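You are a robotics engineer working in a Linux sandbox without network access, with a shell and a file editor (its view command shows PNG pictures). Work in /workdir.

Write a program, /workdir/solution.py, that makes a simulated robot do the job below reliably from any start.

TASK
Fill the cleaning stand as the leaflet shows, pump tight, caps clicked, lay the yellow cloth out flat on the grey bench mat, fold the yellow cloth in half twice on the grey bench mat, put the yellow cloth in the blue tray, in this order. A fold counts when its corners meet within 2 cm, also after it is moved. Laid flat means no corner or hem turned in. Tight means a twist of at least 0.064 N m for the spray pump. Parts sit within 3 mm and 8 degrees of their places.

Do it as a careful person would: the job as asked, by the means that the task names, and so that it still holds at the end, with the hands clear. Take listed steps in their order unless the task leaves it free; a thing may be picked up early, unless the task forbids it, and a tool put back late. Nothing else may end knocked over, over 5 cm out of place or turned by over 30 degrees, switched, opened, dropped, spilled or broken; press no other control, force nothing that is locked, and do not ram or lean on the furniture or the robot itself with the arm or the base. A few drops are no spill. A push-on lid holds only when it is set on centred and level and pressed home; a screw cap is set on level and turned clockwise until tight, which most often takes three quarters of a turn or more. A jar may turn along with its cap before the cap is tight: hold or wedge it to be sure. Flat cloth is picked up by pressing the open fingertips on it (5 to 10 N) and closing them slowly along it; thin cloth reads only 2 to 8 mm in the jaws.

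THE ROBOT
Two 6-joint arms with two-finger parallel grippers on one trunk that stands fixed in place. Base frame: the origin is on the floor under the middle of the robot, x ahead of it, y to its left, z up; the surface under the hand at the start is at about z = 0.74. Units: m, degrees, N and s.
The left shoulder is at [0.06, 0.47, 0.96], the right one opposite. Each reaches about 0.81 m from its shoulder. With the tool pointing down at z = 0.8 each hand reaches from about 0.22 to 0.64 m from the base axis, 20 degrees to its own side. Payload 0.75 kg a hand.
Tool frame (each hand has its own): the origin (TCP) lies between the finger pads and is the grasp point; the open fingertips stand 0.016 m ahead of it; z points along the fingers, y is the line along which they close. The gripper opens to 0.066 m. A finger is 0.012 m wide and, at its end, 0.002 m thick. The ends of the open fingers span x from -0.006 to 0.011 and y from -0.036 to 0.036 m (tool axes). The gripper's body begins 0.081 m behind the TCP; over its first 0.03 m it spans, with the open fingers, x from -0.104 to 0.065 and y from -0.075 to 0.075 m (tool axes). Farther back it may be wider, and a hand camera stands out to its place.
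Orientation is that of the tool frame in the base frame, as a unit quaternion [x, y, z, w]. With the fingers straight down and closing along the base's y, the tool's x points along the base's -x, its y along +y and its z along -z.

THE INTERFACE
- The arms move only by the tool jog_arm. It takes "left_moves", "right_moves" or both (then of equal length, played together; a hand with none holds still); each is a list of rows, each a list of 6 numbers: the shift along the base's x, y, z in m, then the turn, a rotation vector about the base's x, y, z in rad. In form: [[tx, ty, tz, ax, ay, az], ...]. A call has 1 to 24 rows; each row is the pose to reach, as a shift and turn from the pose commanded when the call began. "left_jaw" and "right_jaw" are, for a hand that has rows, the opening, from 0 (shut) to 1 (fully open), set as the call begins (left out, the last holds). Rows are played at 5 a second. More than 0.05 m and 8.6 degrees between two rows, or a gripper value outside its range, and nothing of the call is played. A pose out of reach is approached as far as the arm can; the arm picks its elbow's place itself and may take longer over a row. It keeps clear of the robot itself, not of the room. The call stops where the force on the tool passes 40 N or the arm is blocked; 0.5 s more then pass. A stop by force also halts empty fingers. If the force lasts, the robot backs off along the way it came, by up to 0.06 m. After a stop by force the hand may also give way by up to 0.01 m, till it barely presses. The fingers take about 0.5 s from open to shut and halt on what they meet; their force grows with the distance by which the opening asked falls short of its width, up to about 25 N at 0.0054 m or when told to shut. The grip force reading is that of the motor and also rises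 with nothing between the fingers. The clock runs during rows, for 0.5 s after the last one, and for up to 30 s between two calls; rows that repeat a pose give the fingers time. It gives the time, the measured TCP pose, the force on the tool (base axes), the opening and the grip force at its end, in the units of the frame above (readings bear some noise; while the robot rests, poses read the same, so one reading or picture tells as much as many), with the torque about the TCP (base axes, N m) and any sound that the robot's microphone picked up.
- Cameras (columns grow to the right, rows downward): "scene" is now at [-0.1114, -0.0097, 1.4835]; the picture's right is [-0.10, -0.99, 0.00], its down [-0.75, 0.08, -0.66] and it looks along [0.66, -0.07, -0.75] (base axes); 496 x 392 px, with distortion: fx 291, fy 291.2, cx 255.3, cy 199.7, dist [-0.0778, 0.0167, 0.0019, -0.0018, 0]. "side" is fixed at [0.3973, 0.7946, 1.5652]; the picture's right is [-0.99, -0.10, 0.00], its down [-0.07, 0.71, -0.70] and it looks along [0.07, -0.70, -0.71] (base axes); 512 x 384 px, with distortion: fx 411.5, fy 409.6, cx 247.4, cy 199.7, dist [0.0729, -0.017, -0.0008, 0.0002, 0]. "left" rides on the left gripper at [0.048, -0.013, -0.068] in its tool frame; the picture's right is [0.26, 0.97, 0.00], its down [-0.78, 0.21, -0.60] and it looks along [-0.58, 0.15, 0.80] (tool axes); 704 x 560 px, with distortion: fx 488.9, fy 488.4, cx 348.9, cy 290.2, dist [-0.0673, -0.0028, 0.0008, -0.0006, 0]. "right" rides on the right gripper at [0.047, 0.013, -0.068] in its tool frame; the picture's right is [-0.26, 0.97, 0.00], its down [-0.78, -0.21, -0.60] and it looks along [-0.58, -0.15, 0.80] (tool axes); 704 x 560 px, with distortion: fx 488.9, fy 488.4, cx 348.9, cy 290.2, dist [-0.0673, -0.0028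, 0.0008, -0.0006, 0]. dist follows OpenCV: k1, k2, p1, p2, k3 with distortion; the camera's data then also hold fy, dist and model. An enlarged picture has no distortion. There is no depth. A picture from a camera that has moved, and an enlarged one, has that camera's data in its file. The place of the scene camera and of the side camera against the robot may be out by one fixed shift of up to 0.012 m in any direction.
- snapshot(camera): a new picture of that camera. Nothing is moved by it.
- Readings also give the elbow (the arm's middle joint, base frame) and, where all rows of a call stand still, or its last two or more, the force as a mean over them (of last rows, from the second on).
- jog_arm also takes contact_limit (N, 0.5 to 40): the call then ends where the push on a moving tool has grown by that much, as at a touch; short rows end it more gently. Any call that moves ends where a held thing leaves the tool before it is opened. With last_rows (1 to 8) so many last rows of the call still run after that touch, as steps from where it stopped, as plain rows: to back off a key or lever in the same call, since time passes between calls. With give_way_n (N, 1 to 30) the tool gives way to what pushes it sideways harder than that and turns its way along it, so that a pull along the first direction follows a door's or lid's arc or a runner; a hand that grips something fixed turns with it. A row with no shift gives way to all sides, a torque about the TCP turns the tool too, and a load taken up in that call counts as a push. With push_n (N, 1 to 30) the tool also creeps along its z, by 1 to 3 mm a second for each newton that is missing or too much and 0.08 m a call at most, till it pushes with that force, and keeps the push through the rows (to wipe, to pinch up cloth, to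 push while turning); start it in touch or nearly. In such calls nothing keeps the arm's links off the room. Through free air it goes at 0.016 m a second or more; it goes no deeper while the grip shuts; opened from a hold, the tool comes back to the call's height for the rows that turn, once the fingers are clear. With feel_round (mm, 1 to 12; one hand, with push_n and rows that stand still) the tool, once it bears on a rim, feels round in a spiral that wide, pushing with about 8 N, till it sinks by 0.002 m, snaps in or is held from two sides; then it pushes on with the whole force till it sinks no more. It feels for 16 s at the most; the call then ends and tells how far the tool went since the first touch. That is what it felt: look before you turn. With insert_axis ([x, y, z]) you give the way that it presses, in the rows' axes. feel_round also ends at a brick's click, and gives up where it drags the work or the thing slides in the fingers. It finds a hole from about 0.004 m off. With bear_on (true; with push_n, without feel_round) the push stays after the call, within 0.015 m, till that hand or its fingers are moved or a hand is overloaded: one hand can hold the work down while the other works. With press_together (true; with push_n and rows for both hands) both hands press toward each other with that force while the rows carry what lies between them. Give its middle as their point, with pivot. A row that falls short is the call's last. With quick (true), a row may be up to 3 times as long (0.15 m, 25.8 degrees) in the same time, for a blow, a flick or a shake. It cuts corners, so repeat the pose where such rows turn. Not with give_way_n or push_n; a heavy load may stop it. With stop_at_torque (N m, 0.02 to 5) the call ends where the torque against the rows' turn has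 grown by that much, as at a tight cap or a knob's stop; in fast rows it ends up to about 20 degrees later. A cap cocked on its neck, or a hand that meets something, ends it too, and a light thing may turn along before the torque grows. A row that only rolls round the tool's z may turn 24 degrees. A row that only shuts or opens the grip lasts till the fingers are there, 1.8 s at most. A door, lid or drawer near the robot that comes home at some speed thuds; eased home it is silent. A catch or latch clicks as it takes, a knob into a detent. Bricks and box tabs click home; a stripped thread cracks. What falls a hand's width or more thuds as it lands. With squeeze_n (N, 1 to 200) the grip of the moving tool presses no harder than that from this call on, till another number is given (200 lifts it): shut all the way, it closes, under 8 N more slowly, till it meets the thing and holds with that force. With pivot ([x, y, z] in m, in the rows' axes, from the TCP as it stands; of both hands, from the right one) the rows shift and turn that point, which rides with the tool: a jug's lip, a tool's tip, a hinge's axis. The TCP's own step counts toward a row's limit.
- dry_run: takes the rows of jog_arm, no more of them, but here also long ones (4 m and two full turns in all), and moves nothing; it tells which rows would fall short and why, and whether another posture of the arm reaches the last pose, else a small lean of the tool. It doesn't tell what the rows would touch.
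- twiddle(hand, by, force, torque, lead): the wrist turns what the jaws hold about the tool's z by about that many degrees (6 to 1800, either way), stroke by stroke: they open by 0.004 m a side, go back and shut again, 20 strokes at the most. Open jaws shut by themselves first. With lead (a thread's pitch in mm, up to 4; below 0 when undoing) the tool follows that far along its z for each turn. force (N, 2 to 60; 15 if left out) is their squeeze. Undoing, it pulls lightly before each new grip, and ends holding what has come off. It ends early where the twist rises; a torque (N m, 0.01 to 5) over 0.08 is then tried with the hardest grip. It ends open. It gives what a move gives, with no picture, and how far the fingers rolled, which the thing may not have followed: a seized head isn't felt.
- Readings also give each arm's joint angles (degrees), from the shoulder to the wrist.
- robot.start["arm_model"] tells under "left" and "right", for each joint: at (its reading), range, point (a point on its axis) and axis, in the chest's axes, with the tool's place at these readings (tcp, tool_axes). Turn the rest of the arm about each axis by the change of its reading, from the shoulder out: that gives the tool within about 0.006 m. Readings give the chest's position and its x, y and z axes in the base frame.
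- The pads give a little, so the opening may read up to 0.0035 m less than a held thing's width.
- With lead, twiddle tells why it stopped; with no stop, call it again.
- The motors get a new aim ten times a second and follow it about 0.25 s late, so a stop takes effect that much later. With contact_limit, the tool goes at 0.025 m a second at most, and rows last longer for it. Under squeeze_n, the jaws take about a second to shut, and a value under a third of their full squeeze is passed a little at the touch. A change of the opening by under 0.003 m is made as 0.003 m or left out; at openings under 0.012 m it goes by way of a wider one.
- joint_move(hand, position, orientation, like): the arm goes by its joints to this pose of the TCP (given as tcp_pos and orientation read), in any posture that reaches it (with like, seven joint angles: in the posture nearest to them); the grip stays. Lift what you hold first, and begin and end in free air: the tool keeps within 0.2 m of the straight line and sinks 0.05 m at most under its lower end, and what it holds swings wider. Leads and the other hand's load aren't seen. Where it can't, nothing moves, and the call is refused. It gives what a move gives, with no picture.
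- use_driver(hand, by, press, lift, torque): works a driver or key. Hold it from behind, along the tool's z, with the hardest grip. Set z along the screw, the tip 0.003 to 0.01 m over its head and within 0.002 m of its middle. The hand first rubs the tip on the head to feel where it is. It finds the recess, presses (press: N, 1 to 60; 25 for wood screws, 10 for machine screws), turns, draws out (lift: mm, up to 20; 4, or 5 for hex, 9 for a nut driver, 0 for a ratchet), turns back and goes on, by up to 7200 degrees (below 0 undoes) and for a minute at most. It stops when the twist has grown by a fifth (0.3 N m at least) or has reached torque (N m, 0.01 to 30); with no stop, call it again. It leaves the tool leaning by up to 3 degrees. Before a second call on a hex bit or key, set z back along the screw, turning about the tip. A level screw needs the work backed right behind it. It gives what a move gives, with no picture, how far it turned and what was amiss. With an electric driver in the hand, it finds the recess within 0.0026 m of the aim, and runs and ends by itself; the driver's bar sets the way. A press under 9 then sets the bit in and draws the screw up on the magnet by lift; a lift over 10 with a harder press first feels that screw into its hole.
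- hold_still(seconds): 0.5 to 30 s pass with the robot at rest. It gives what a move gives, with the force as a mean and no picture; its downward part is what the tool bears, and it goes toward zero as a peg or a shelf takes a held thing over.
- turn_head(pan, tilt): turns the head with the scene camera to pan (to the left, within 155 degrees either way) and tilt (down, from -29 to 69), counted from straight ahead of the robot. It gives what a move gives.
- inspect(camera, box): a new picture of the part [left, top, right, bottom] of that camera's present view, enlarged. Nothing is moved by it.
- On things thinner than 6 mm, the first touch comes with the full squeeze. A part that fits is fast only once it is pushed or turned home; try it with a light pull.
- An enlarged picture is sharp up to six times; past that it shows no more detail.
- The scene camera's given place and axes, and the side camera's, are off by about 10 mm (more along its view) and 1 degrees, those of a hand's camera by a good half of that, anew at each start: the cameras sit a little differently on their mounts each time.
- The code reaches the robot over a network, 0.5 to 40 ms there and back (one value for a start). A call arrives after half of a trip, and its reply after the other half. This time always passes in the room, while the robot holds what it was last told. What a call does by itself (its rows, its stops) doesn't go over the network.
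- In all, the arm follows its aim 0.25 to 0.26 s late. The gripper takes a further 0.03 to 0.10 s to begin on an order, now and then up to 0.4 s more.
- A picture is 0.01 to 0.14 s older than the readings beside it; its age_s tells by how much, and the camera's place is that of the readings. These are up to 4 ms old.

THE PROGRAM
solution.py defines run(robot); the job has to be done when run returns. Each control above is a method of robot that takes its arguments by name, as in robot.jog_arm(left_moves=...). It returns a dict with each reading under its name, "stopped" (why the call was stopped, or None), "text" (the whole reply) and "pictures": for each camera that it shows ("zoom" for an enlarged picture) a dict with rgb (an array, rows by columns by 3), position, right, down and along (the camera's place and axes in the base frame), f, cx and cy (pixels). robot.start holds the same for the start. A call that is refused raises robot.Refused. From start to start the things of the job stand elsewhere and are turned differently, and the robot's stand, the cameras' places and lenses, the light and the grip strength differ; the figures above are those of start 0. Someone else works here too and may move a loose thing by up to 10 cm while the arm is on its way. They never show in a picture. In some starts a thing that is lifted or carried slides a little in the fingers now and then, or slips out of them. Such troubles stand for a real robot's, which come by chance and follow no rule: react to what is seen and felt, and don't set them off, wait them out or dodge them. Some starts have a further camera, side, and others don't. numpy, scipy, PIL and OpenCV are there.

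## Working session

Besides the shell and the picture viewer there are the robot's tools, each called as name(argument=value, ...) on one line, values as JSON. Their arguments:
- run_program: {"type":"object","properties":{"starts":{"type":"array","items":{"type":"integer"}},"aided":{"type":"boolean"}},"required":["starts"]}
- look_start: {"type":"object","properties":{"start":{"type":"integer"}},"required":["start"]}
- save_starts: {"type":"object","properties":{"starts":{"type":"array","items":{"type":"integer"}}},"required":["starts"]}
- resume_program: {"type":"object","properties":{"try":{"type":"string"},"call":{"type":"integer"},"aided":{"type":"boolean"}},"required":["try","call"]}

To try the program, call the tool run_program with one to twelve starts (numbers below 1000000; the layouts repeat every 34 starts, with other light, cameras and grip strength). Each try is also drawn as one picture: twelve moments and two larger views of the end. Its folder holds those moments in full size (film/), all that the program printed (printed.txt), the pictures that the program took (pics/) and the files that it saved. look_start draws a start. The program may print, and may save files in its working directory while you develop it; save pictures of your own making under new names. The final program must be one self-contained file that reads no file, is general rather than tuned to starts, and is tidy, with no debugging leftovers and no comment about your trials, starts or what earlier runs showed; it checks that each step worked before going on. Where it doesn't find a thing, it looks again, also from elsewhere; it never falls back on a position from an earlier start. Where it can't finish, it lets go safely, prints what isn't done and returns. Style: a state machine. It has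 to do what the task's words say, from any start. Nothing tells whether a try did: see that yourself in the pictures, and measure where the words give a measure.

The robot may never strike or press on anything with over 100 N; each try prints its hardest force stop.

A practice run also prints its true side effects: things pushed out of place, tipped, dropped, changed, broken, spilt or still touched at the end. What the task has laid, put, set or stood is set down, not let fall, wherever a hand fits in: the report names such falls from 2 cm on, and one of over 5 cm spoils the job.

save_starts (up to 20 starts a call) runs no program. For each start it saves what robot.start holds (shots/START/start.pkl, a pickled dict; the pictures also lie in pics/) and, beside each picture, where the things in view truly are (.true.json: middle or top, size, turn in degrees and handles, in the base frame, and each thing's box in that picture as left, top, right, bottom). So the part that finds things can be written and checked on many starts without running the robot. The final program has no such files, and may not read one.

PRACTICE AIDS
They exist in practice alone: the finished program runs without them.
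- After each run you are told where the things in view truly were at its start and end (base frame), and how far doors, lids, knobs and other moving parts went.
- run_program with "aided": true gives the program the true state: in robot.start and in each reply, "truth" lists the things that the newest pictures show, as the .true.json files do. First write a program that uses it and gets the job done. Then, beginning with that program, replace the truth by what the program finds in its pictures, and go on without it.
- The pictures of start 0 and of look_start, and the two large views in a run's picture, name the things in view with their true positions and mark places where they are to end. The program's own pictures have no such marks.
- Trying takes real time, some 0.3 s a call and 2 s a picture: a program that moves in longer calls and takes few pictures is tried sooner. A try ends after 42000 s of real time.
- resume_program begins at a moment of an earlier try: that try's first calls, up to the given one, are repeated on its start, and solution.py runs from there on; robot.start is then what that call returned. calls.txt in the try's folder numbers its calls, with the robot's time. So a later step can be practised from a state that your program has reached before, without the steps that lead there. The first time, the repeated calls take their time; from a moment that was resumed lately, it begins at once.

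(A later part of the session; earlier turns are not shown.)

View /tmp/m.png

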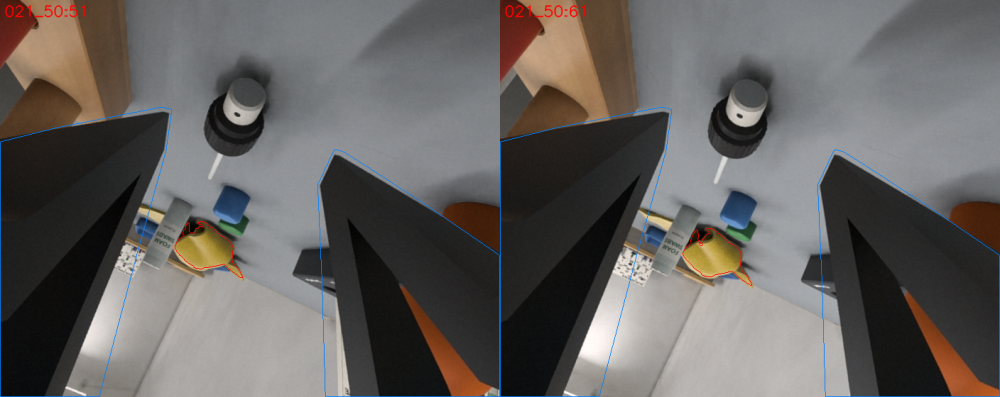

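```bash
cd /workdir/dev; python3 - <<'E' 2>&1 | cut -c1-220
from dv import *
import glob
np.set_printoptions(precision=1,suppress=True,linewidth=200)
R=Run('021_start50'); fs=sorted(glob.glob(R.dir+'/state/*')); print([f[-8:] for f in fs]); b=restored(fs[1])
t=R.tool(52,'left'); P=arm_skin('left',t,0.0417)
for n,th in b.things.items():
    d=th.distance(P); print(n,th.pose.p*1e3,'%.1f'%(d.min()*1e3),t.local(P[d.argmin()])*1e3)
print('table',(P[:,2].min()-TABLE)*1e3,t.local(P[P[:,2].argmin()])*1e3)
for n in (48,52,60,62,92,150): print(n,R.T[n]['spray pump']['centre'],R.T[n]['spray pump']['yaw'],R.T[n]['dust blower']['centre'],R.T[n]['dust blower']['tilt'],R.T[n]['dust brush']['centre'],R.T[n]['dust brush']['tilt'])
E
grep -n "found\|cal" ../runs/021_start50/notes.txt | head -3 | cut -c1-400
```

```text
['0025.pkl', '0039.pkl', '0183.pkl', '0197.pkl', '0211.pkl', '0219.pkl', '0234.pkl', '0240.pkl', '0272.pkl', '0309.pkl', '0352.pkl', '0372.pkl', '0402.pkl', '0428.pkl', '0454.pkl', '0472.pkl', '0501.pkl', '0533.pkl']
leaflet [779.7 180.  871.1] 233.6 [-28.  75. -77.]
stand [598.4 193.3 744.6] 68.7 [-28.  75. -77.]
block [362.  274.7 741.2] 26.1 [ 13.  -35.4 -10. ]
tray [ 499.5 -384.7  740. ] 557.1 [ -2.  -22.9  16.3]
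dust blower [547.2 304.6 743.6] 15.1 [-28.  75. -77.]
dust brush [360.6 305.  746.4] 24.8 [-28. -75. -77.]
post [363.3 244.3 740. ] 55.2 [ -5.8 -27.9   5.8]
green cap [491.3  99.2 742.9] 171.3 [-2.  22.9 16.3]
blue cap [470.9 163.8 743.4] 106.6 [-2.  20.9 16.3]
spray pump [443.8 218.9 761. ] 6.3 [  0.7 -20.9  16.3]
swab tube [444.   33.6 741.9] 233.0 [ -2.  -20.8  16.3]
spray bottle [602.8 255.1 749. ] 82.1 [-28.  75. -77.]
table 3.8919784584809936 [ 9.  22.8 16.3]
48 [0.436, 0.264, 0.753] 95.0 [0.542, 0.306, 0.799] 0 [0.357, 0.306, 0.799] 0
52 [0.436, 0.264, 0.753] 95.0 [0.542, 0.306, 0.799] 0 [0.357, 0.306, 0.799] 0
60 [0.436, 0.264, 0.753] 95.0 [0.542, 0.306, 0.799] 0 [0.357, 0.306, 0.799] 0
62 [0.436, 0.264, 0.753] 95.0 [0.542, 0.306, 0.799] 0 [0.357, 0.306, 0.799] 0
92 [0.436, 0.264, 0.753] 95.0 [0.542, 0.306, 0.799] 0 [0.357, 0.306, 0.799] 0
150 [0.436, 0.264, 0.753] 95.0 [0.542, 0.306, 0.799] 0 [0.357, 0.306, 0.799] 0
2:[25 24s]   found [('blower', [4.9, -1.3, 3.6]), (' brush', [3.5, -0.9, 2.4]), ('en cap', [4.2, -0.8, 2.9]), ('ue cap', [3.9, -1.2, 3.1]), ('bottle', [3.1, -0.8, 3.4]), ('y pump', [4.1, -1.2, 3.7]), ('b tube', [4.0, -1.4, 1.4])] missing set()
```

```bash
cd /workdir; sed -n 1,171p parts/p30_calib.py; grep -h "found" runs/0{17,20,21}_start*/notes.txt | python3 -c "
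import sys,re,numpy as np
for l in sys.stdin:
    v=np.array([eval(x) for x in re.findall(r'\[-?\d+\.\d, -?\d+\.\d, -?\d+\.\d\]',l)]); print(np.median(v,0).round(1),v[:,2].std().round(1),end=' | ')
"
```

```text
# ---------------------------------------------------------------- calibration

class Calibration:
    """The joints' zero errors and the errors of the cameras' mounts.

    They are found by bundle adjustment from features that the pictures share, together with
    the outline of each hand's own fingers.
    """

    ARM_SPREAD = np.r_[np.array([2, 0.7, 0.7, 4, 3, 3]) * DEG, [5 * MM] * 3, [0.7 * DEG] * 3]
    SPREAD = np.r_[ARM_SPREAD, ARM_SPREAD, [15 * MM] * 3, [1.2 * DEG] * 3]
    SHOT_SPREAD = np.repeat([0.25 * MM, 0.05 * DEG], 3)
    START = {"left": 0, "right": 12, "scene": 24}

    def __init__(self):
        self.values = np.zeros(30)
        self.landmarks = np.zeros((0, 3))

    def offsets(self, hand):
        return self.values[self.START[hand]:][:6]

    def mount(self, hand, values=None):
        values = self.values if values is None else values
        return CAMERA_MOUNT[hand].nudged(values[self.START[hand] + 6:][:6])

    def camera_pose(self, camera, basis, values=None):
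        """The true pose of a camera; basis is the arm's joint reading or the scene camera's given pose."""
        values = self.values if values is None else values
        own = values[self.START[camera]:][:6]
        if camera == "scene":
            return basis.nudged(own)
        return forward(camera, basis + own) * self.mount(camera, values)

    def solve(self, shots):
        """Fit everything to these views; returns how many features bear each of them out."""
        fingers = {hand: FingerOutline([view for view in shots if view.camera == hand]) for hand in HANDS}
        for hand in HANDS:
            self.fit_mount(hand, fingers[hand])
        for view in shots:
            view.pose = self.camera_pose(view.camera, view.basis)
            if view.camera in HANDS:
                view.hidden = fingers[view.camera].hidden
        shot_of, point_of, seen, points = feature_tracks(shots)
        if len(points) < 40:
            return np.zeros(len(shots), int)
        slack = np.zeros((len(shots), 6))
        sharpness = np.array([min(view.focal[0], 700.0) for view in shots])[shot_of, None] / 0.4
        for tolerance in np.r_[np.geomspace(40, 1.2, 14), [1.2] * 4]:
            poses, slopes = self.linearise(shots, slack)
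            axes = np.array([pose.R for pose in poses])[shot_of]
            local = np.einsum("nji,nj->ni", axes, points[point_of] - np.array([p.p for p in poses])[shot_of])
            local[:, 2] = np.maximum(local[:, 2], 0.05)
            miss = (local[:, :2] / local[:, 2:] - seen) * sharpness
            weight = 1 / np.sqrt(1 + (miss ** 2).sum(1, keepdims=True) / tolerance ** 2)
            lens = np.zeros((len(local), 2, 3))
            lens[:, 0, 0] = lens[:, 1, 1] = 1 / local[:, 2]
            lens[:, :, 2] = -local[:, :2] / local[:, 2:] ** 2
            lens *= (sharpness * weight)[:, :, None]
            by_pose = np.concatenate([-lens, np.cross(lens, local[:, None, :])], 2)
            step, point_step = self.schur_step(by_pose @ slopes[shot_of], lens @ axes.transpose(0, 2, 1),
                                               miss * weight, point_of, slack, fingers)
            self.values += step[:30]
            slack += step[30:].reshape(-1, 6)
            points += point_step
        good = length(miss) < 2.5
        self.landmarks = points[np.bincount(point_of, good) >= 3]
        for view, own in zip(shots, slack):
            view.pose = self.camera_pose(view.camera, view.basis).nudged(own)
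        return np.bincount(shot_of[good], minlength=len(shots))

    def linearise(self, shots, slack):
        """Each shot's pose and its slopes, in its own axes, against all unknowns."""
        poses, slopes = [], np.zeros((len(shots), 6, 30 + slack.size))
        for k, view in enumerate(shots):
            camera, basis = view.camera, view.basis
            pose = self.camera_pose(camera, basis)
            for i in self.START[camera] + np.arange(6 if camera == "scene" else 12):
                moved = pose.inverse() * self.camera_pose(camera, basis, self.values + 1e-4 * np.eye(30)[i])
                slopes[k, :, i] = np.r_[moved.p, rotvec_of(moved.R)] / 1e-4
            slopes[k, :, 30 + 6 * k:36 + 6 * k] = np.eye(6)
            poses.append(pose.nudged(slack[k]))
        return poses, slopes

    def schur_step(self, by_unknown, by_point, miss, point_of, slack, fingers):
        count, size = point_of.max() + 1, by_unknown.shape[2]
        point_point, point_unknown, point_miss = np.zeros((count, 3, 3)), np.zeros((count, 3, size)), np.zeros((count, 3))
        np.add.at(point_point, point_of, by_point.transpose(0, 2, 1) @ by_point)
        np.add.at(point_unknown, point_of, by_point.transpose(0, 2, 1) @ by_unknown)
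        np.add.at(point_miss, point_of, np.einsum("nij,ni->nj", by_point, miss))
        point_inverse = np.linalg.inv(point_point + 100 * np.eye(3))
        reduced = point_inverse @ point_unknown
        flat = by_unknown.reshape(-1, size)
        prior = np.r_[self.SPREAD, np.tile(self.SHOT_SPREAD, len(slack))] ** -2.0
        normal = flat.T @ flat - point_unknown.reshape(-1, size).T @ reduced.reshape(-1, size) + np.diag(prior)
        slope = flat.T @ miss.ravel() - reduced.reshape(-1, size).T @ point_miss.ravel()
        slope += prior * np.r_[self.values, slack.ravel()]
        for hand in HANDS:
            own = self.START[hand] + 6 + np.arange(6)
            here = fingers[hand].misses(self.mount(hand))
            rows = np.array([fingers[hand].misses(self.mount(hand, self.values + 1e-5 * np.eye(30)[i])) - here
                             for i in own]).T / 1e-5
            normal[np.ix_(own, own)] += rows.T @ rows
            slope[own] += rows.T @ here
        step = -np.linalg.solve(normal, slope)
        return step, -np.einsum("nij,nj->ni", point_inverse, point_miss) - reduced @ step

    def fit_mount(self, hand, fingers):
        """Place the camera by the fingers' outlines, leaving out an outline that no likely mount explains."""
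        own = self.START[hand] + 6 + np.arange(6)
        for rays in fingers.rays, fingers.rays[:1], fingers.rays[1:], []:
            fingers.rays = rays
            fit = least_squares(lambda x: np.r_[fingers.misses(CAMERA_MOUNT[hand].nudged(x)), x / self.SPREAD[own]],
                                np.zeros(6), x_scale=self.SPREAD[own])
            if fit.cost < 40:
                break
        self.values[own] = fit.x


def feature_tracks(views):
    """Features seen in several views: the view, the point and the ray of each sighting, and the points."""
    sift, matcher = cv2.SIFT_create(900, contrastThreshold=0.02), cv2.BFMatcher()
    found = []
    for view in views:
        free = (~view.hidden).astype(np.uint8)
        keys, descriptors = sift.detectAndCompute(view.rgb, cv2.erode(free, np.ones((13, 13), np.uint8)))
        found.append((view.undistort(np.array([k.pt for k in keys]).reshape(-1, 2) - 0.25), descriptors))
    parent = {}

    def root(node):
        while parent.setdefault(node, node) != node:
            node = parent[node]
        return node

    for i, j in itertools.combinations(range(len(views)), 2):
        if min(len(found[i][0]), len(found[j][0])) < 20 or length(views[i].pose.p - views[j].pose.p) < 0.02:
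            continue
        pairs = np.array([(a.queryIdx, a.trainIdx) for a, b in matcher.knnMatch(found[i][1], found[j][1], k=2)
                          if a.distance < 0.7 * b.distance])
        if len(pairs) < 14:
            continue
        _, agree = cv2.findEssentialMat(found[i][0][pairs[:, 0]], found[j][0][pairs[:, 1]], np.eye(3),
                                        cv2.RANSAC, 0.999, 0.0016)
        if agree is not None and agree.sum() >= 12:
            for a, b in pairs[agree[:, 0] > 0]:
                parent[root((i, a))] = root((j, b))
    tracks = {}
    for node in parent:
        tracks.setdefault(root(node), []).append(node)
    sightings, points = [], []
    for track in tracks.values():
        if len(track) < 3 or len({i for i, _ in track}) < len(track):
            continue
        rays = unit([views[i].pose.R @ np.r_[found[i][0][k], 1] for i, k in track])
        origins = np.array([views[i].pose.p for i, _ in track])
        point, firmness = nearest_to_rays(origins, rays)
        off = length(unit(point - origins) - rays).max()
        if firmness > 0.002 and off < 0.12 and TABLE - 0.08 < point[2] < TABLE + 0.4:
            sightings += [(i, len(points), *found[i][0][k]) for i, k in track]
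            points.append(point)
    table = np.array(sightings).reshape(-1, 4)
    return table[:, 0].astype(int), table[:, 1].astype(int), table[:, 2:], np.array(points)


def nearest_to_rays(origins, rays):
    """The point nearest to all rays, and how firmly their spread of directions fixes it."""
    off_ray = np.eye(3) - rays[:, :, None] * rays[:, None, :]
    total = off_ray.sum(0)
    point = np.linalg.solve(total + 1e-9 * np.eye(3), np.einsum("nij,nj->i", off_ray, origins))
    return point, np.linalg.eigvalsh(total)[0] / len(rays)


[ 4.7  3.7 -0.8] 0.7 | [-1.3 -0.7  1.3] 0.6 | [2.1 1.4 1.4] 0.9 | [-7.3  3.5  1.7] 0.7 | [1.4 0.9 0.1] 0.5 | [-0.5 -1.8  0.1] 0.5 | [-3.5  1.4 -1.4] 0.6 | [-0.7 -1.4 -0.5] 0.7 | [-3.2  0.2 -1.1] 0.7 | [1.  1.3 0.9] 0.6 | [-3.3  0.1 -1.4] 0.7 | [-3.9  1.1 -1.2] 0.7 | [-3.6  1.4 -1.3] 0.4 | [-1.7 -0.8  1.4] 0.6 | [ 4.2 -1.   3.2] 0.7 | [-0.8  0.7 -0.8] 0.5 | [-6.6  3.1  1.9] 0.8 | [ 0.1 -1.9  0.2] 0.7 | [-1.7 -0.8  1.5] 0.8 | [ 4.  -1.2  3.1] 0.7 | [-6.9  3.7  2.8] 0.8 | [-0.3 -0.1 -0.7] 0.4 | [ 3.9 -1.4 -1.2] 0.7 | [ 8.9 -3.   1.2] 0.8 | [-0.9  3.3 -1.4] 0.5 | 
```

```bash
cd /workdir/dev; diff <(sed -n '/def wedging/,/def screwed_down/p' ../parts_020/p75_stand.py) <(sed -n '/def wedging/,/def screwed_down/p' ../parts_017/p75_stand.py) | head -30; sed -n '/def wedging/,/def screwed_down/p' ../parts_020/p75_stand.py; grep -E "twisted|TRUE twist|Trouble|screwed|stopped in" ../runs/020_start50/notes.txt | sed 's/TRUE twist//' | cut -c1-150 | head -60
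```

```text
24d23
<                 self.shake_off()
36,41d34
<     def shake_off(self):
<         """Open the fingers as wide as there is room, for the collar may cling to a fingertip."""
<         roomy = [width for width in (0.044, 0.048, 0.054)
<                  if self.bench.arm_room(self.hand, self.arm.pose, width, ["spray pump", "spray bottle"]) > 0.001]
<         self.cell.grip({self.hand: max(roomy, default=0.04)}, 2, squeeze_n=200)
< 
56d48
<             self.shake_off()
    def wedging(self, aim):
        """How the wrist has to be led aside for one finger to jam the bottle in its hole."""
        side = unit(at_height(forward(self.hand, aim).R[:, 1], 0))
        wrist = jacobian(self.hand, aim)[:3, 3:5]
        lead = np.linalg.lstsq(wrist, side * BOTTLE_PLAY, rcond=None)[0] + COMPLIANCE[3:5] * (self.wedge * side @ wrist)
        return np.r_[0, 0, 0, lead, 0]

    def twist(self, tools):
        """Turn the held pump through these poses till it sticks; returns how many it went through.

        To start the thread, the pump is pressed down, and at first not wedged.
        """
        arm, starting, done, stiff, free = self.arm, not self.thread_started, 0, 0, False
        plain = np.array(arm.aims_along([tool.shifted(-UP * 0.002 * starting) for tool in tools]))
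        plain += arm.pushing(-UP * 4) * starting
        aims = [aim + self.wedging(aim) * (ramp(k, 6, 12) if starting else 1) for k, aim in enumerate(plain)]
        self.thread_started = True
        while done < len(aims) and stiff < 2:
            rows = aims[done:done + (2 if stiff else 3 if self.stuck else 5)]
            stopped = self.cell.play({self.hand: rows})
            if stopped or arm.width < 0.018:
                self.wedge *= 0.75 if stopped and "force" in stopped else 1
                self.stuck += stiff - 0.5 * (free and stiff)
                self.shake_off()
                raise Trouble("the pump has slipped in the fingers")
            done += len(rows)
            twist = -arm.torque @ forward(self.hand, arm.q).R[:, 2]
            note("  twisted", done, "%.2f" % twist, tools[done - 1].offset_to(arm.pose)[:3] * 1e3, arm.force, arm.width)
            probe("twist")
            stiff = stiff + 1 if twist > TIGHT_TWIST else 0
            free = free or done > 3 and not stiff
        self.stuck = max(self.stuck + (stiff == 2) - 0.5 * free, 0)
        self.cell.play({self.hand: [plain[done - 1]]})
        return done

    def shake_off(self):
        """Open the fingers as wide as there is room, for the collar may cling to a fingertip."""
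        roomy = [width for width in (0.044, 0.048, 0.054)
                 if self.bench.arm_room(self.hand, self.arm.pose, width, ["spray pump", "spray bottle"]) > 0.001]
        self.cell.grip({self.hand: max(roomy, default=0.04)}, 2, squeeze_n=200)

    def tighten(self):
        """Screw the pump on till stroke after stroke sticks, or it is time to look at it; returns whether they did.

        A stroke that sticks only after some way counts half: the pump may just have come home, or the bottle has turned along.
        """
        self.use("left")
        grip, tools = self.screwing_stroke()
        first = self.hover_over(grip, tools[0], 0.014)
        tools = [tool.shifted(first.p - tools[0].p) for tool in tools]
        turned = 0
        while True:
            self.reach_round(grip, tools[0])
            self.close_on(grip, COLLAR_SQUEEZE)
            done = self.twist(tools)
            self.shake_off()
            turned += done * STROKE_STEP
            if self.stuck >= STUCK_STROKES or turned > TURN_BETWEEN_LOOKS * (1 + self.stuck):
                self.let_go(grip.opening(0.014))
                return self.stuck >= STUCK_STROKES
            self.cell.grip({self.hand: grip.opening(0.014)})
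            self.cell.follow({self.hand: [tool.toward(tool * HOVER, 0.2) for tool in tools[done - 1::-1]]})

    def screwed_down(self):
[84 81s] Trouble in mount: the spray bottle does not go into its place.
[137 150s]   twisted 5 -0.01 [-0.88 -0.32 -3.88] [ 25.8 -10.9  -0.8] 0.0216
[138 150s]    Tz 0.02 lag 0.56 pump 51.0 bottle -37.0 rel 88.0 z 0.809 0.786 tilt 0 0
[139 152s]   twisted 10 0.03 [-1.11 -1.1  -3.98] [ 23.9 -12.9  -0.6] 0.0216
[140 152s]    Tz 0.03 lag 0.52 pump 10.0 bottle -40.0 rel 50.0 z 0.809 0.786 tilt 1 1
[141 153s]   twisted 15 0.02 [ 3.58 -2.63 -3.52] [-27.6   6.2   3.8] 0.0219
[142 153s]    Tz 0.04 lag 0.59 pump -28.0 bottle -49.0 rel 21.0 z 0.809 0.787 tilt 3 3
[143 155s]   < jog_arm stopped in row 5 (left hand): the force on the tool passed its limit at 40 N (the readings are from after the stop); the comman
[144 157s] Trouble in tighten: the pump has slipped in the fingers.
[156 173s]   < jog_arm stopped in row 5 (left hand): the force on the tool passed its limit at 40 N (the readings are from after the stop); the comman
[157 175s] Trouble in tighten: the pump has slipped in the fingers.
[169 191s]   < jog_arm stopped in row 4 (left hand): the force on the tool passed its limit at 40 N (the readings are from after the stop); the comman
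[170 193s] Trouble in tighten: the pump has slipped in the fingers.
[182 210s]   twisted 5 0.08 [-4.03  4.43  0.22] [ 25.9 -12.1  -2.5] 0.0216
[183 210s]    Tz 0.11 lag 0.67 pump -113.0 bottle -66.0 rel -47.0 z 0.814 0.792 tilt 5 5
[184 212s]   twisted 10 0.04 [ 1.08  4.   -0.7 ] [ 5.4 -4.  -5.4] 0.0216
[185 212s]    Tz 0.04 lag 0.32 pump -153.0 bottle -78.0 rel -75.0 z 0.813 0.791 tilt 5 5
[186 213s]   twisted 15 0.04 [ 4.72  1.36 -2.56] [-25.1   7.6  -0.7] 0.0216
[187 213s]    Tz 0.07 lag 0.49 pump 168.0 bottle -116.0 rel -76.0 z 0.811 0.79 tilt 5 5
[188 215s]   twisted 20 0.06 [ 4.76 -2.62 -3.49] [-31.8   9.   -0.8] 0.0216
[189 215s]    Tz 0.11 lag 0.48 pump 128.0 bottle -127.0 rel -105.0 z 0.81 0.789 tilt 4 4
[196 227s]   < jog_arm stopped in row 5 (left hand): the force on the tool passed its limit at 40 N (the readings are from after the stop); the comman
[197 229s] Trouble in tighten: the pump has slipped in the fingers.
[209 245s]   < jog_arm stopped in row 4 (left hand): the force on the tool passed its limit at 40 N (the readings are from after the stop); the comman
[210 247s] Trouble in tighten: the pump has slipped in the fingers.
[222 263s]   twisted 5 0.04 [-3.83  2.23 -2.44] [ 27.7 -12.4  -4.1] 0.0222
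[223 263s]    Tz 0.07 lag 0.41 pump 86.0 bottle -126.0 rel -148.0 z 0.809 0.788 tilt 4 4
[224 265s]   twisted 10 0.04 [-0.09  3.59 -2.44] [ 9.6 -6.1 -6.1] 0.0222
[225 265s]    Tz 0.04 lag 0.11 pump 46.0 bottle -128.0 rel 174.0 z 0.809 0.788 tilt 4 4
[226 267s]   twisted 15 0.03 [ 3.67  0.99 -2.57] [-25.5   7.4  -1.9] 0.0219
[227 267s]    Tz 0.06 lag 0.48 pump 7.0 bottle -152.0 rel 159.0 z 0.808 0.788 tilt 4 4
[228 268s]   twisted 20 0.05 [ 4.13 -2.5  -3.59] [-29.7   9.5  -0.8] 0.0219
[229 268s]    Tz 0.1 lag 0.27 pump -32.0 bottle -158.0 rel 126.0 z 0.807 0.787 tilt 4 4
[236 281s]   twisted 5 0.06 [-2.89  1.98 -3.95] [ 30.4 -15.8  -5.5] 0.0219
[237 281s]    Tz 0.09 lag 0.74 pump -65.0 bottle -158.0 rel 93.0 z 0.807 0.788 tilt 4 4
[238 283s]   twisted 10 0.02 [-0.5   2.32 -3.97] [ 25.3 -12.1  -2.3] 0.0219
[239 283s]    Tz 0.03 lag 0.31 pump -105.0 bottle -157.0 rel 52.0 z 0.807 0.788 tilt 4 4
[240 284s]   twisted 15 -0.02 [ 3.29  0.39 -2.78] [-23.5   7.2  -0.8] 0.0219
[241 284s]    Tz 0.01 lag 0.37 pump -143.0 bottle 177.0 rel 40.0 z 0.809 0.789 tilt 3 3
[242 286s]   twisted 20 0.07 [ 3.88 -2.67 -3.97] [-30.1   9.1  -0.6] 0.0219
[243 286s]    Tz 0.12 lag 0.67 pump 177.0 bottle 141.0 rel 36.0 z 0.807 0.788 tilt 4 4
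[249 291s]   screwed False 3.9646090090201813
[254 306s]   twisted 5 0.16 [-1.12  2.65  0.97] [ 29.5 -14.1  -3. ] 0.024
[255 306s]    Tz 0.17 lag 0.87 pump 120.0 bottle 108.0 rel 12.0 z 0.811 0.792 tilt 6 6
[256 307s]   twisted 7 0.14 [2.28 2.57 1.28] [ 32.9 -16.2  -5.1] 0.0234
[257 307s]    Tz 0.14 lag 0.89 pump 86.0 bottle 105.0 rel -19.0 z 0.811 0.792 tilt 6 6
[258 308s]   twisted 12 0.03 [ 2.02 -1.76  1.98] [ 20.7 -12.3  -1.6] 0.021
[259 308s]    Tz 0.0 lag 0.75 pump 43.0 bottle 104.0 rel -61.0 z 0.81 0.791 tilt 5 5
[260 310s]   twisted 17 0.08 [ 3.04 -4.01 -2.53] [-24.2   6.   -0.3] 0.0213
[261 310s]    Tz 0.09 lag 0.63 pump 4.0 bottle 90.0 rel -86.0 z 0.805 0.787 tilt 4 4
[262 311s]   twisted 20 0.12 [ 2.13 -5.43 -2.95] [-31.    8.3   0.1] 0.0213
[263 311s]    Tz 0.14 lag 0.48 pump -19.0 bottle 90.0 rel -109.0 z 0.805 0.787 tilt 4 4
[270 324s]   twisted 5 0.00 [-3.27  3.41 -0.78] [ 25.4 -12.4  -2.7] 0.0219
[271 324s]    Tz 0.03 lag 0.38 pump -52.0 bottle 86.0 rel -138.0 z 0.807 0.789 tilt 5 5
[272 326s]   twisted 10 -0.02 [ 0.41  3.95 -1.71] [10.8 -6.  -6.2] 0.0219
[273 326s]    Tz -0.02 lag 0.28 pump -93.0 bottle 85.0 rel -178.0 z 0.806 0.789 tilt 5 5
[274 328s]   twisted 15 0.02 [ 3.46 -0.67 -3.09] [-25.3   6.3  -0.5] 0.0216
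[275 328s]    Tz 0.04 lag 0.49 pump -131.0 bottle 69.0 rel 160.0 z 0.804 0.787 tilt 3 3
[276 329s]   twisted 20 0.11 [ 3.33 -2.81 -3.58] [-30.5   8.2   0. ] 0.0216
[277 329s]    Tz 0.13 lag 0.59 pump -170.0 bottle 58.0 rel 132.0 z 0.804 0.787 tilt 2 3
```

```bash
cd /workdir/dev; cat > t_tw.py <<'E'
import sys,glob,re
from dv import *
np.set_printoptions(precision=0,suppress=True,linewidth=200)
for run in sys.argv[1:]:
  for d in sorted(glob.glob(f'/workdir/runs/{run}_start*')):
    N=open(d+'/notes.txt').read(); tw=[(int(m[0]),m[1]) for m in re.findall(r'\[(\d+) \d+s\]   twisted (.*)',N)]
    if not tw: continue
    R=Run(d.split('/')[-1]); n=[a for a,_ in tw]; T=[R.tool(k,'left') for k in n]
    lean=np.array([angle_between(t.R[:,2],-UP)/DEG for t in T]); F=np.array([length(np.array(R.L[k][1]['left_contact_force'])) for k in n])
    err=np.array([[float(x) for x in re.findall(r'\[(.*?)\]',s)[0].split()] for _,s in tw])
    tr=np.array([[float(x) for x in m] for m in re.findall(r'pump (\S+) bottle (\S+) rel \S+ z (\S+) (\S+) tilt (\S+)',N)])
    db=(np.diff(tr[:,1])+180)%360-180; dp=(np.diff(tr[:,0])+180)%360-180
    t=[int(x) for x in re.findall(r'\[\d+ (\d+)s\]   twisted',N)]
    print(d[14:],'x %.0f'%(T[0].p[0]*1e3),'lean %.0f'%np.median(lean),'bend',np.percentile([R.q[k]['left'][2]/DEG for k in n],[0,100]),'F',np.percentile(F,[50,100]),'dz %.1f'%err[:,2].mean(),'dxy %.1f'%length(err[:,:2]).mean(),'pump %d bottle %d'%(-dp.sum(),-db.sum()),'zb',np.percentile(tr[:,3]*1e3,[50,100]),'seat',(tr[[0,-1],2]-tr[[0,-1],3])*1e3,'cut',N.count('Trouble in tighten'),'force',N.count('(left hand): the force on the tool passed'),'t',t[-1]-t[0])
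E
python3 t_tw.py 017 020 021
```

```text
017_start102 x 604 lean 2 bend [37. 41.] F [11. 25.] dz 0.0 dxy 6.1 pump 718 bottle 10 zb [787. 790.] seat [22. 17.] cut 0 force 2 t 93
017_start141 x 546 lean 2 bend [61. 63.] F [11. 18.] dz -3.6 dxy 4.5 pump 623 bottle 23 zb [787. 788.] seat [23. 18.] cut 1 force 0 t 46
017_start192 x 552 lean 2 bend [27. 29.] F [17. 29.] dz -2.2 dxy 5.4 pump 857 bottle 150 zb [787. 792.] seat [23. 17.] cut 0 force 0 t 126
017_start62 x 539 lean 2 bend [57. 60.] F [11. 20.] dz -2.1 dxy 4.6 pump 748 bottle 60 zb [787. 789.] seat [23. 17.] cut 0 force 0 t 94
017_start76 x 500 lean 2 bend [62. 64.] F [ 8. 17.] dz -3.1 dxy 5.7 pump 795 bottle 109 zb [787. 793.] seat [23. 17.] cut 0 force 0 t 94
017_start78 x 548 lean 2 bend [27. 45.] F [18. 37.] dz -3.0 dxy 5.0 pump 1127 bottle 422 zb [787. 792.] seat [23. 17.] cut 0 force 0 t 132
017_start83 x 547 lean 2 bend [53. 56.] F [10. 16.] dz -0.5 dxy 4.5 pump 742 bottle 29 zb [787. 789.] seat [23. 17.] cut 1 force 2 t 104
017_start93 x 545 lean 16 bend [25. 48.] F [26. 37.] dz 0.9 dxy 4.6 pump 1578 bottle 884 zb [787. 793.] seat [23. 17.] cut 2 force 4 t 294
020_start110 x 499 lean 2 bend [62. 64.] F [ 8. 20.] dz -2.6 dxy 5.5 pump 769 bottle 71 zb [787. 789.] seat [23. 17.] cut 0 force 0 t 100
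020_start139 x 545 lean 2 bend [54. 57.] F [12. 19.] dz -0.2 dxy 4.9 pump 765 bottle 52 zb [787. 790.] seat [23. 17.] cut 0 force 0 t 94
020_start148 x 546 lean 8 bend [57. 76.] F [23. 33.] dz -1.2 dxy 4.8 pump 758 bottle 40 zb [787. 788.] seat [23. 17.] cut 0 force 0 t 100
020_start161 x 545 lean 16 bend [23. 47.] F [26. 38.] dz -0.3 dxy 4.5 pump 1234 bottle 544 zb [787. 792.] seat [23. 17.] cut 2 force 4 t 204
020_start175 x 546 lean 2 bend [61. 63.] F [ 9. 22.] dz -2.3 dxy 5.1 pump 784 bottle 94 zb [787. 789.] seat [23. 17.] cut 1 force 0 t 121
020_start50 x 603 lean 8 bend [31. 44.] F [28. 37.] dz -1.9 dxy 3.9 pump 2302 bottle 1605 zb [788. 792.] seat [23. 17.] cut 5 force 10 t 372
020_start66 x 599 lean 2 bend [28. 31.] F [13. 24.] dz -2.9 dxy 5.4 pump 1034 bottle 295 zb [787. 794.] seat [26. 17.] cut 2 force 2 t 176
020_start96 x 540 lean 2 bend [57. 59.] F [12. 19.] dz 0.1 dxy 5.8 pump 788 bottle 72 zb [787. 793.] seat [23. 17.] cut 0 force 0 t 103
021_start112 x 549 lean 2 bend [26. 45.] F [16. 36.] dz -3.6 dxy 4.3 pump 1080 bottle 395 zb [787. 791.] seat [23. 17.] cut 1 force 4 t 151
021_start39 x 545 lean 2 bend [61. 63.] F [18. 35.] dz -2.1 dxy 4.7 pump 1357 bottle 667 zb [787. 793.] seat [23. 17.] cut 6 force 6 t 253
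021_start62 x 539 lean 2 bend [57. 60.] F [18. 33.] dz -1.2 dxy 4.1 pump 2284 bottle 1595 zb [787. 791.] seat [23. 17.] cut 8 force 10 t 406
021_start66 x 601 lean 2 bend [28. 32.] F [18. 39.] dz -3.0 dxy 4.7 pump 1764 bottle 1046 zb [787. 792.] seat [23. 17.] cut 2 force 2 t 333
021_start87 x 553 lean 2 bend [52. 54.] F [20. 36.] dz 1.5 dxy 6.3 pump 943 bottle 253 zb [787. 788.] seat [23. 17.] cut 12 force 10 t 340
021_start91 x 557 lean 2 bend [62. 64.] F [19. 35.] dz -1.2 dxy 5.4 pump 1111 bottle 422 zb [787. 788.] seat [23. 17.] cut 6 force 2 t 226
021_start97 x 549 lean 2 bend [30. 33.] F [23. 39.] dz -2.7 dxy 3.9 pump 2868 bottle 2148 zb [787. 791.] seat [23. 17.] cut 6 force 12 t 506
```

```bash
cd /workdir; ls; wc -l parts/*; cat parts/p00_base.py parts/p10_kin.py
```

```text
dev
out
parts
parts_013
parts_014
parts_015
parts_016
parts_017
parts_020
parts_021
pics
runs
shots
solution.py
start0
   210 parts/p00_base.py
    66 parts/p10_kin.py
    80 parts/p20_body.py
   171 parts/p30_calib.py
    61 parts/p31_fingers.py
   201 parts/p40_arm.py
   258 parts/p50_shapes.py
   151 parts/p55_things.py
   192 parts/p60_see.py
   203 parts/p65_bench.py
   142 parts/p70_plan.py
    41 parts/p72_mover.py
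   367 parts/p75_stand.py
   121 parts/p80_outline.py
   587 parts/p85_cloth.py
   204 parts/p90_job.py
  3055 total
"""Fill the cleaning stand, then flatten, fold and put away the yellow cloth.

The program calibrates both arms and the cameras against each other, finds every thing by
fitting its shape to the pictures, and works through the job as a state machine in which
each state checks its own result. Lengths are in metres, angles in radians.
"""
import itertools
from collections import Counter
from contextlib import suppress

import cv2
import numpy as np
from scipy import ndimage
from scipy.optimize import least_squares
from scipy.spatial import cKDTree
from scipy.spatial.transform import Rotation

MM = 1e-3
DEG = np.pi / 180
UP = np.array([0.0, 0.0, 1.0])
TABLE = 0.74
HANDS = ("left", "right")


class Trouble(Exception):
    """A step did not work out; the state machine looks again and retries it."""


def note(*words):
    """Report progress."""
    print(*words)


def probe(*words):
    pass


# ---------------------------------------------------------------- geometry

def unit(v):
    v = np.asarray(v, float)
    return v / np.maximum(np.linalg.norm(v, axis=-1, keepdims=True), 1e-12)


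def length(v):
    return np.linalg.norm(v, axis=-1)


def wrap(angle):
    return (angle + np.pi) % (2 * np.pi) - np.pi


def heading(angle):
    return np.array([np.cos(angle), np.sin(angle), 0.0])


def bearing(v):
    return np.arctan2(v[1], v[0])


def at_height(point, z):
    return np.array([point[0], point[1], z])


def rot_y(a):
    c, s = np.cos(a), np.sin(a)
    return np.array([[c, 0, s], [0, 1, 0], [-s, 0, c]])


def rot_z(a):
    c, s = np.cos(a), np.sin(a)
    return np.array([[c, -s, 0], [s, c, 0], [0, 0, 1]])


def turn(rotvec):
    return cv2.Rodrigues(np.asarray(rotvec, float))[0]


def rotvec_of(matrix):
    return Rotation.from_matrix(matrix).as_rotvec()


def turn_between(a, b):
    """The shortest rotation that takes direction a to direction b."""
    axis = np.cross(a, b)
    return turn(unit(axis) * np.arctan2(length(axis), np.dot(a, b)))


def angle_between(a, b):
    return np.arctan2(length(np.cross(a, b)), np.dot(a, b))


def across(axis):
    """Two unit vectors at right angles to the axis and to each other."""
    first = unit(np.cross(axis, UP if abs(axis[2]) < 0.9 else [1.0, 0.0, 0.0]))
    return first, np.cross(axis, first)


def frame_along(way):
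    return np.c_[(*across(unit(way)), unit(way))]


def tool_down(yaw, tilt=0.0):
    """Fingers down, leaning by tilt toward the heading yaw, along which the camera looks."""
    return rot_z(yaw) @ rot_y(-tilt) @ np.diag([-1.0, 1.0, -1.0])


class Pose:
    """A place p and the axes R, as columns."""

    def __init__(self, p, R):
        self.p = np.array(p, float)
        self.R = np.array(R, float)

    def __mul__(self, other):
        return Pose(self.p + self.R @ other.p, self.R @ other.R)

    def inverse(self):
        return Pose(-self.R.T @ self.p, self.R.T)

    def world(self, points):
        return np.asarray(points) @ self.R.T + self.p

    def local(self, points):
        return (np.asarray(points) - self.p) @ self.R

    def shifted(self, shift):
        return Pose(self.p + shift, self.R)

    def nudged(self, six):
        """Shifted and turned along its own axes."""
        return self * Pose(six[:3], turn(six[3:]))

    def offset_to(self, other):
        """The shift and the rotation vector that lead to the other pose, in base axes."""
        return np.r_[other.p - self.p, rotvec_of(other.R @ self.R.T)]

    def toward(self, other, share):
        step = self.offset_to(other) * share
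        return Pose(self.p + step[:3], turn(step[3:]) @ self.R)


# ---------------------------------------------------------------- pictures

class View:
    """A picture with the camera that took it: its lens, its pose, and the reading that this is based on."""

    def __init__(self, picture, camera, basis, pose):
        self.rgb, self.camera, self.basis, self.pose = picture["rgb"], camera, basis, pose
        self.postures = {}
        self.focal = np.array([picture["f"], picture.get("fy", picture["f"])], float)
        self.centre = np.array([picture["cx"], picture["cy"]], float)
        self.dist = np.array(picture.get("dist", np.zeros(5)), float)
        self.size = np.array(self.rgb.shape[1::-1])
        self.hidden = np.zeros(self.rgb.shape[:2], bool)
        self.cache = {}

    def project(self, points):
        local = self.pose.local(points)
        flat = local[..., :2] / np.maximum(local[..., 2:], 1e-5)
        if self.dist.any():
            k1, k2, p1, p2, k3 = self.dist
            near = np.clip(flat, -1.1, 1.1)
            x, y = near[..., 0], near[..., 1]
            r2 = x * x + y * y
            gain = r2 * (k1 + r2 * (k2 + r2 * k3))
            flat = flat + np.stack([x * gain + 2 * p1 * x * y + p2 * (r2 + 2 * x * x),
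                                    y * gain + 2 * p2 * x * y + p1 * (r2 + 2 * y * y)], -1)
        return flat * self.focal + self.centre

    def undistort(self, pixels):
        flat = (np.asarray(pixels, float) - self.centre) / self.focal
        if not self.dist.any() or not flat.size:
            return flat
        return cv2.undistortPointsIter(flat.reshape(-1, 1, 2), np.eye(3), self.dist, None, None,
                                       (3, 12, 1e-7)).reshape(flat.shape)

    def rays(self, pixels):
        flat = self.undistort(pixels)
        return unit(np.concatenate([flat, np.ones_like(flat[..., :1])], -1) @ self.pose.R.T)

    def on_level(self, pixels, z):
        """Where the rays through these pixels meet the height z."""
        rays = self.rays(pixels)
        return self.pose.p + rays * ((z - self.pose.p[2]) / np.minimum(rays[..., 2], -0.15))[..., None]

    def shows(self, pixels, margin=0):
        """Which pixels lie in the picture and are not hidden by the robot."""
        inside = ((pixels >= margin) & (pixels <= self.size - 1 - margin)).all(-1)
        return inside & ~self.pick(self.hidden, pixels)

    def pick(self, image, pixels):
        at = np.clip(np.rint(pixels), 0, self.size - 1).astype(int)
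        return image[at[..., 1], at[..., 0]]

    def pixel_size(self, point):
        return length(point - self.pose.p) / self.focal[0]


def sample(image, pixels):
    """The image's values at an array (rows, columns, 2) of places between pixels."""
    at = np.ascontiguousarray(pixels, np.float32)
    return cv2.remap(image, at, None, cv2.INTER_LINEAR, borderMode=cv2.BORDER_REPLICATE)


def given_pose(picture):
    u, _, v = np.linalg.svd(np.c_[picture["right"], picture["down"], picture["along"]])
    return Pose(picture["position"], u @ v)


# ---------------------------------------------------------------- the arms' build

SHOULDER = {"left": np.array([0.06, 0.47, 0.96]), "right": np.array([0.06, -0.47, 0.96])}
UPPER_ARM, FOREARM, WRIST_TO_TCP = 0.30585, 0.3, 0.2
ELBOW_CRANK = 11.23 * DEG
JAW_SPAN = 0.066
CAMERA_MOUNT = {
    "left": Pose([0.0476, -0.0126, -0.0685], turn(np.array([-31.15, -23.96, 72.43]) * DEG)),
    "right": Pose([0.0476, 0.0126, -0.0683], turn(np.array([-25.63, -33.39, 100.81]) * DEG)),
}


def chain(hand, q):
    """The elbow, the wrist, the tool's pose and the joints' axes at the joint angles q."""
    waist = rot_z(q[0])
    upper = waist @ rot_y(q[1])
    fore = upper @ rot_y(q[2])
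    rolled = fore @ rot_z(q[3])
    tool = rolled @ rot_y(q[4]) @ rot_z(q[5])
    elbow = SHOULDER[hand] + upper[:, 2] * UPPER_ARM
    wrist = elbow + fore[:, 2] * FOREARM
    axes = np.array([UP, waist[:, 1], waist[:, 1], fore[:, 2], rolled[:, 1], tool[:, 2]])
    return elbow, wrist, Pose(wrist + tool[:, 2] * WRIST_TO_TCP, tool), axes


def forward(hand, q):
    return chain(hand, q)[2]


def jacobian(hand, q):
    elbow, wrist, tool, axes = chain(hand, q)
    pivots = np.array([SHOULDER[hand], SHOULDER[hand], elbow, wrist, wrist, wrist])
    return np.r_[np.cross(axes, tool.p - pivots).T, axes.T]


def inverse(hand, pose):
    """Joint angles for a tool pose, elbow up; the arm is straight where it falls short."""
    to_wrist = pose.p - pose.R[:, 2] * WRIST_TO_TCP - SHOULDER[hand]
    cosine = (to_wrist @ to_wrist - UPPER_ARM ** 2 - FOREARM ** 2) / (2 * UPPER_ARM * FOREARM)
    elbow = np.arccos(min(1.0, max(-1.0, cosine)))
    waist = bearing(to_wrist)
    shoulder = (np.arctan2(np.hypot(*to_wrist[:2]), to_wrist[2])
                - np.arctan2(FOREARM * np.sin(elbow), UPPER_ARM + FOREARM * np.cos(elbow)))
    m = (rot_z(waist) @ rot_y(shoulder + elbow)).T @ pose.R
    return np.array([waist, shoulder, elbow, np.arctan2(m[1, 2], m[0, 2]),
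                     np.arccos(min(1.0, max(-1.0, m[2, 2]))), np.arctan2(m[2, 1], -m[2, 0])])


def readings_of(hand, q):
    """The joint angles as the robot counts them."""
    side = -1 if hand == "left" else 1
    return np.array([side * q[0], q[1] - ELBOW_CRANK, 0, q[2] + ELBOW_CRANK, side * q[3], q[4], side * q[5]]) / DEG


def read_joints(hand, reply):
    """The motors' angles, from the joint readings and the tool pose reading together."""
    a = np.array(reply[hand + "_joint angles"]) * DEG
    side = -1 if hand == "left" else 1
    q = np.array([side * a[0], a[1] + ELBOW_CRANK, a[3] - ELBOW_CRANK, side * a[4], a[5], side * a[6]])
    read = Pose(reply[hand + "_tcp_pos"], Rotation.from_quat(reply[hand + "_orientation"]).as_matrix())
    weights = np.repeat([1 / (0.25 * MM), 1 / (0.06 * DEG)], 3)
    rows = np.r_[jacobian(hand, q) * weights[:, None], np.eye(6) / (0.03 * DEG)]
    misses = np.r_[forward(hand, q).offset_to(read) * weights, np.zeros(6)]
    return q + np.linalg.lstsq(rows, misses, rcond=None)[0]
```

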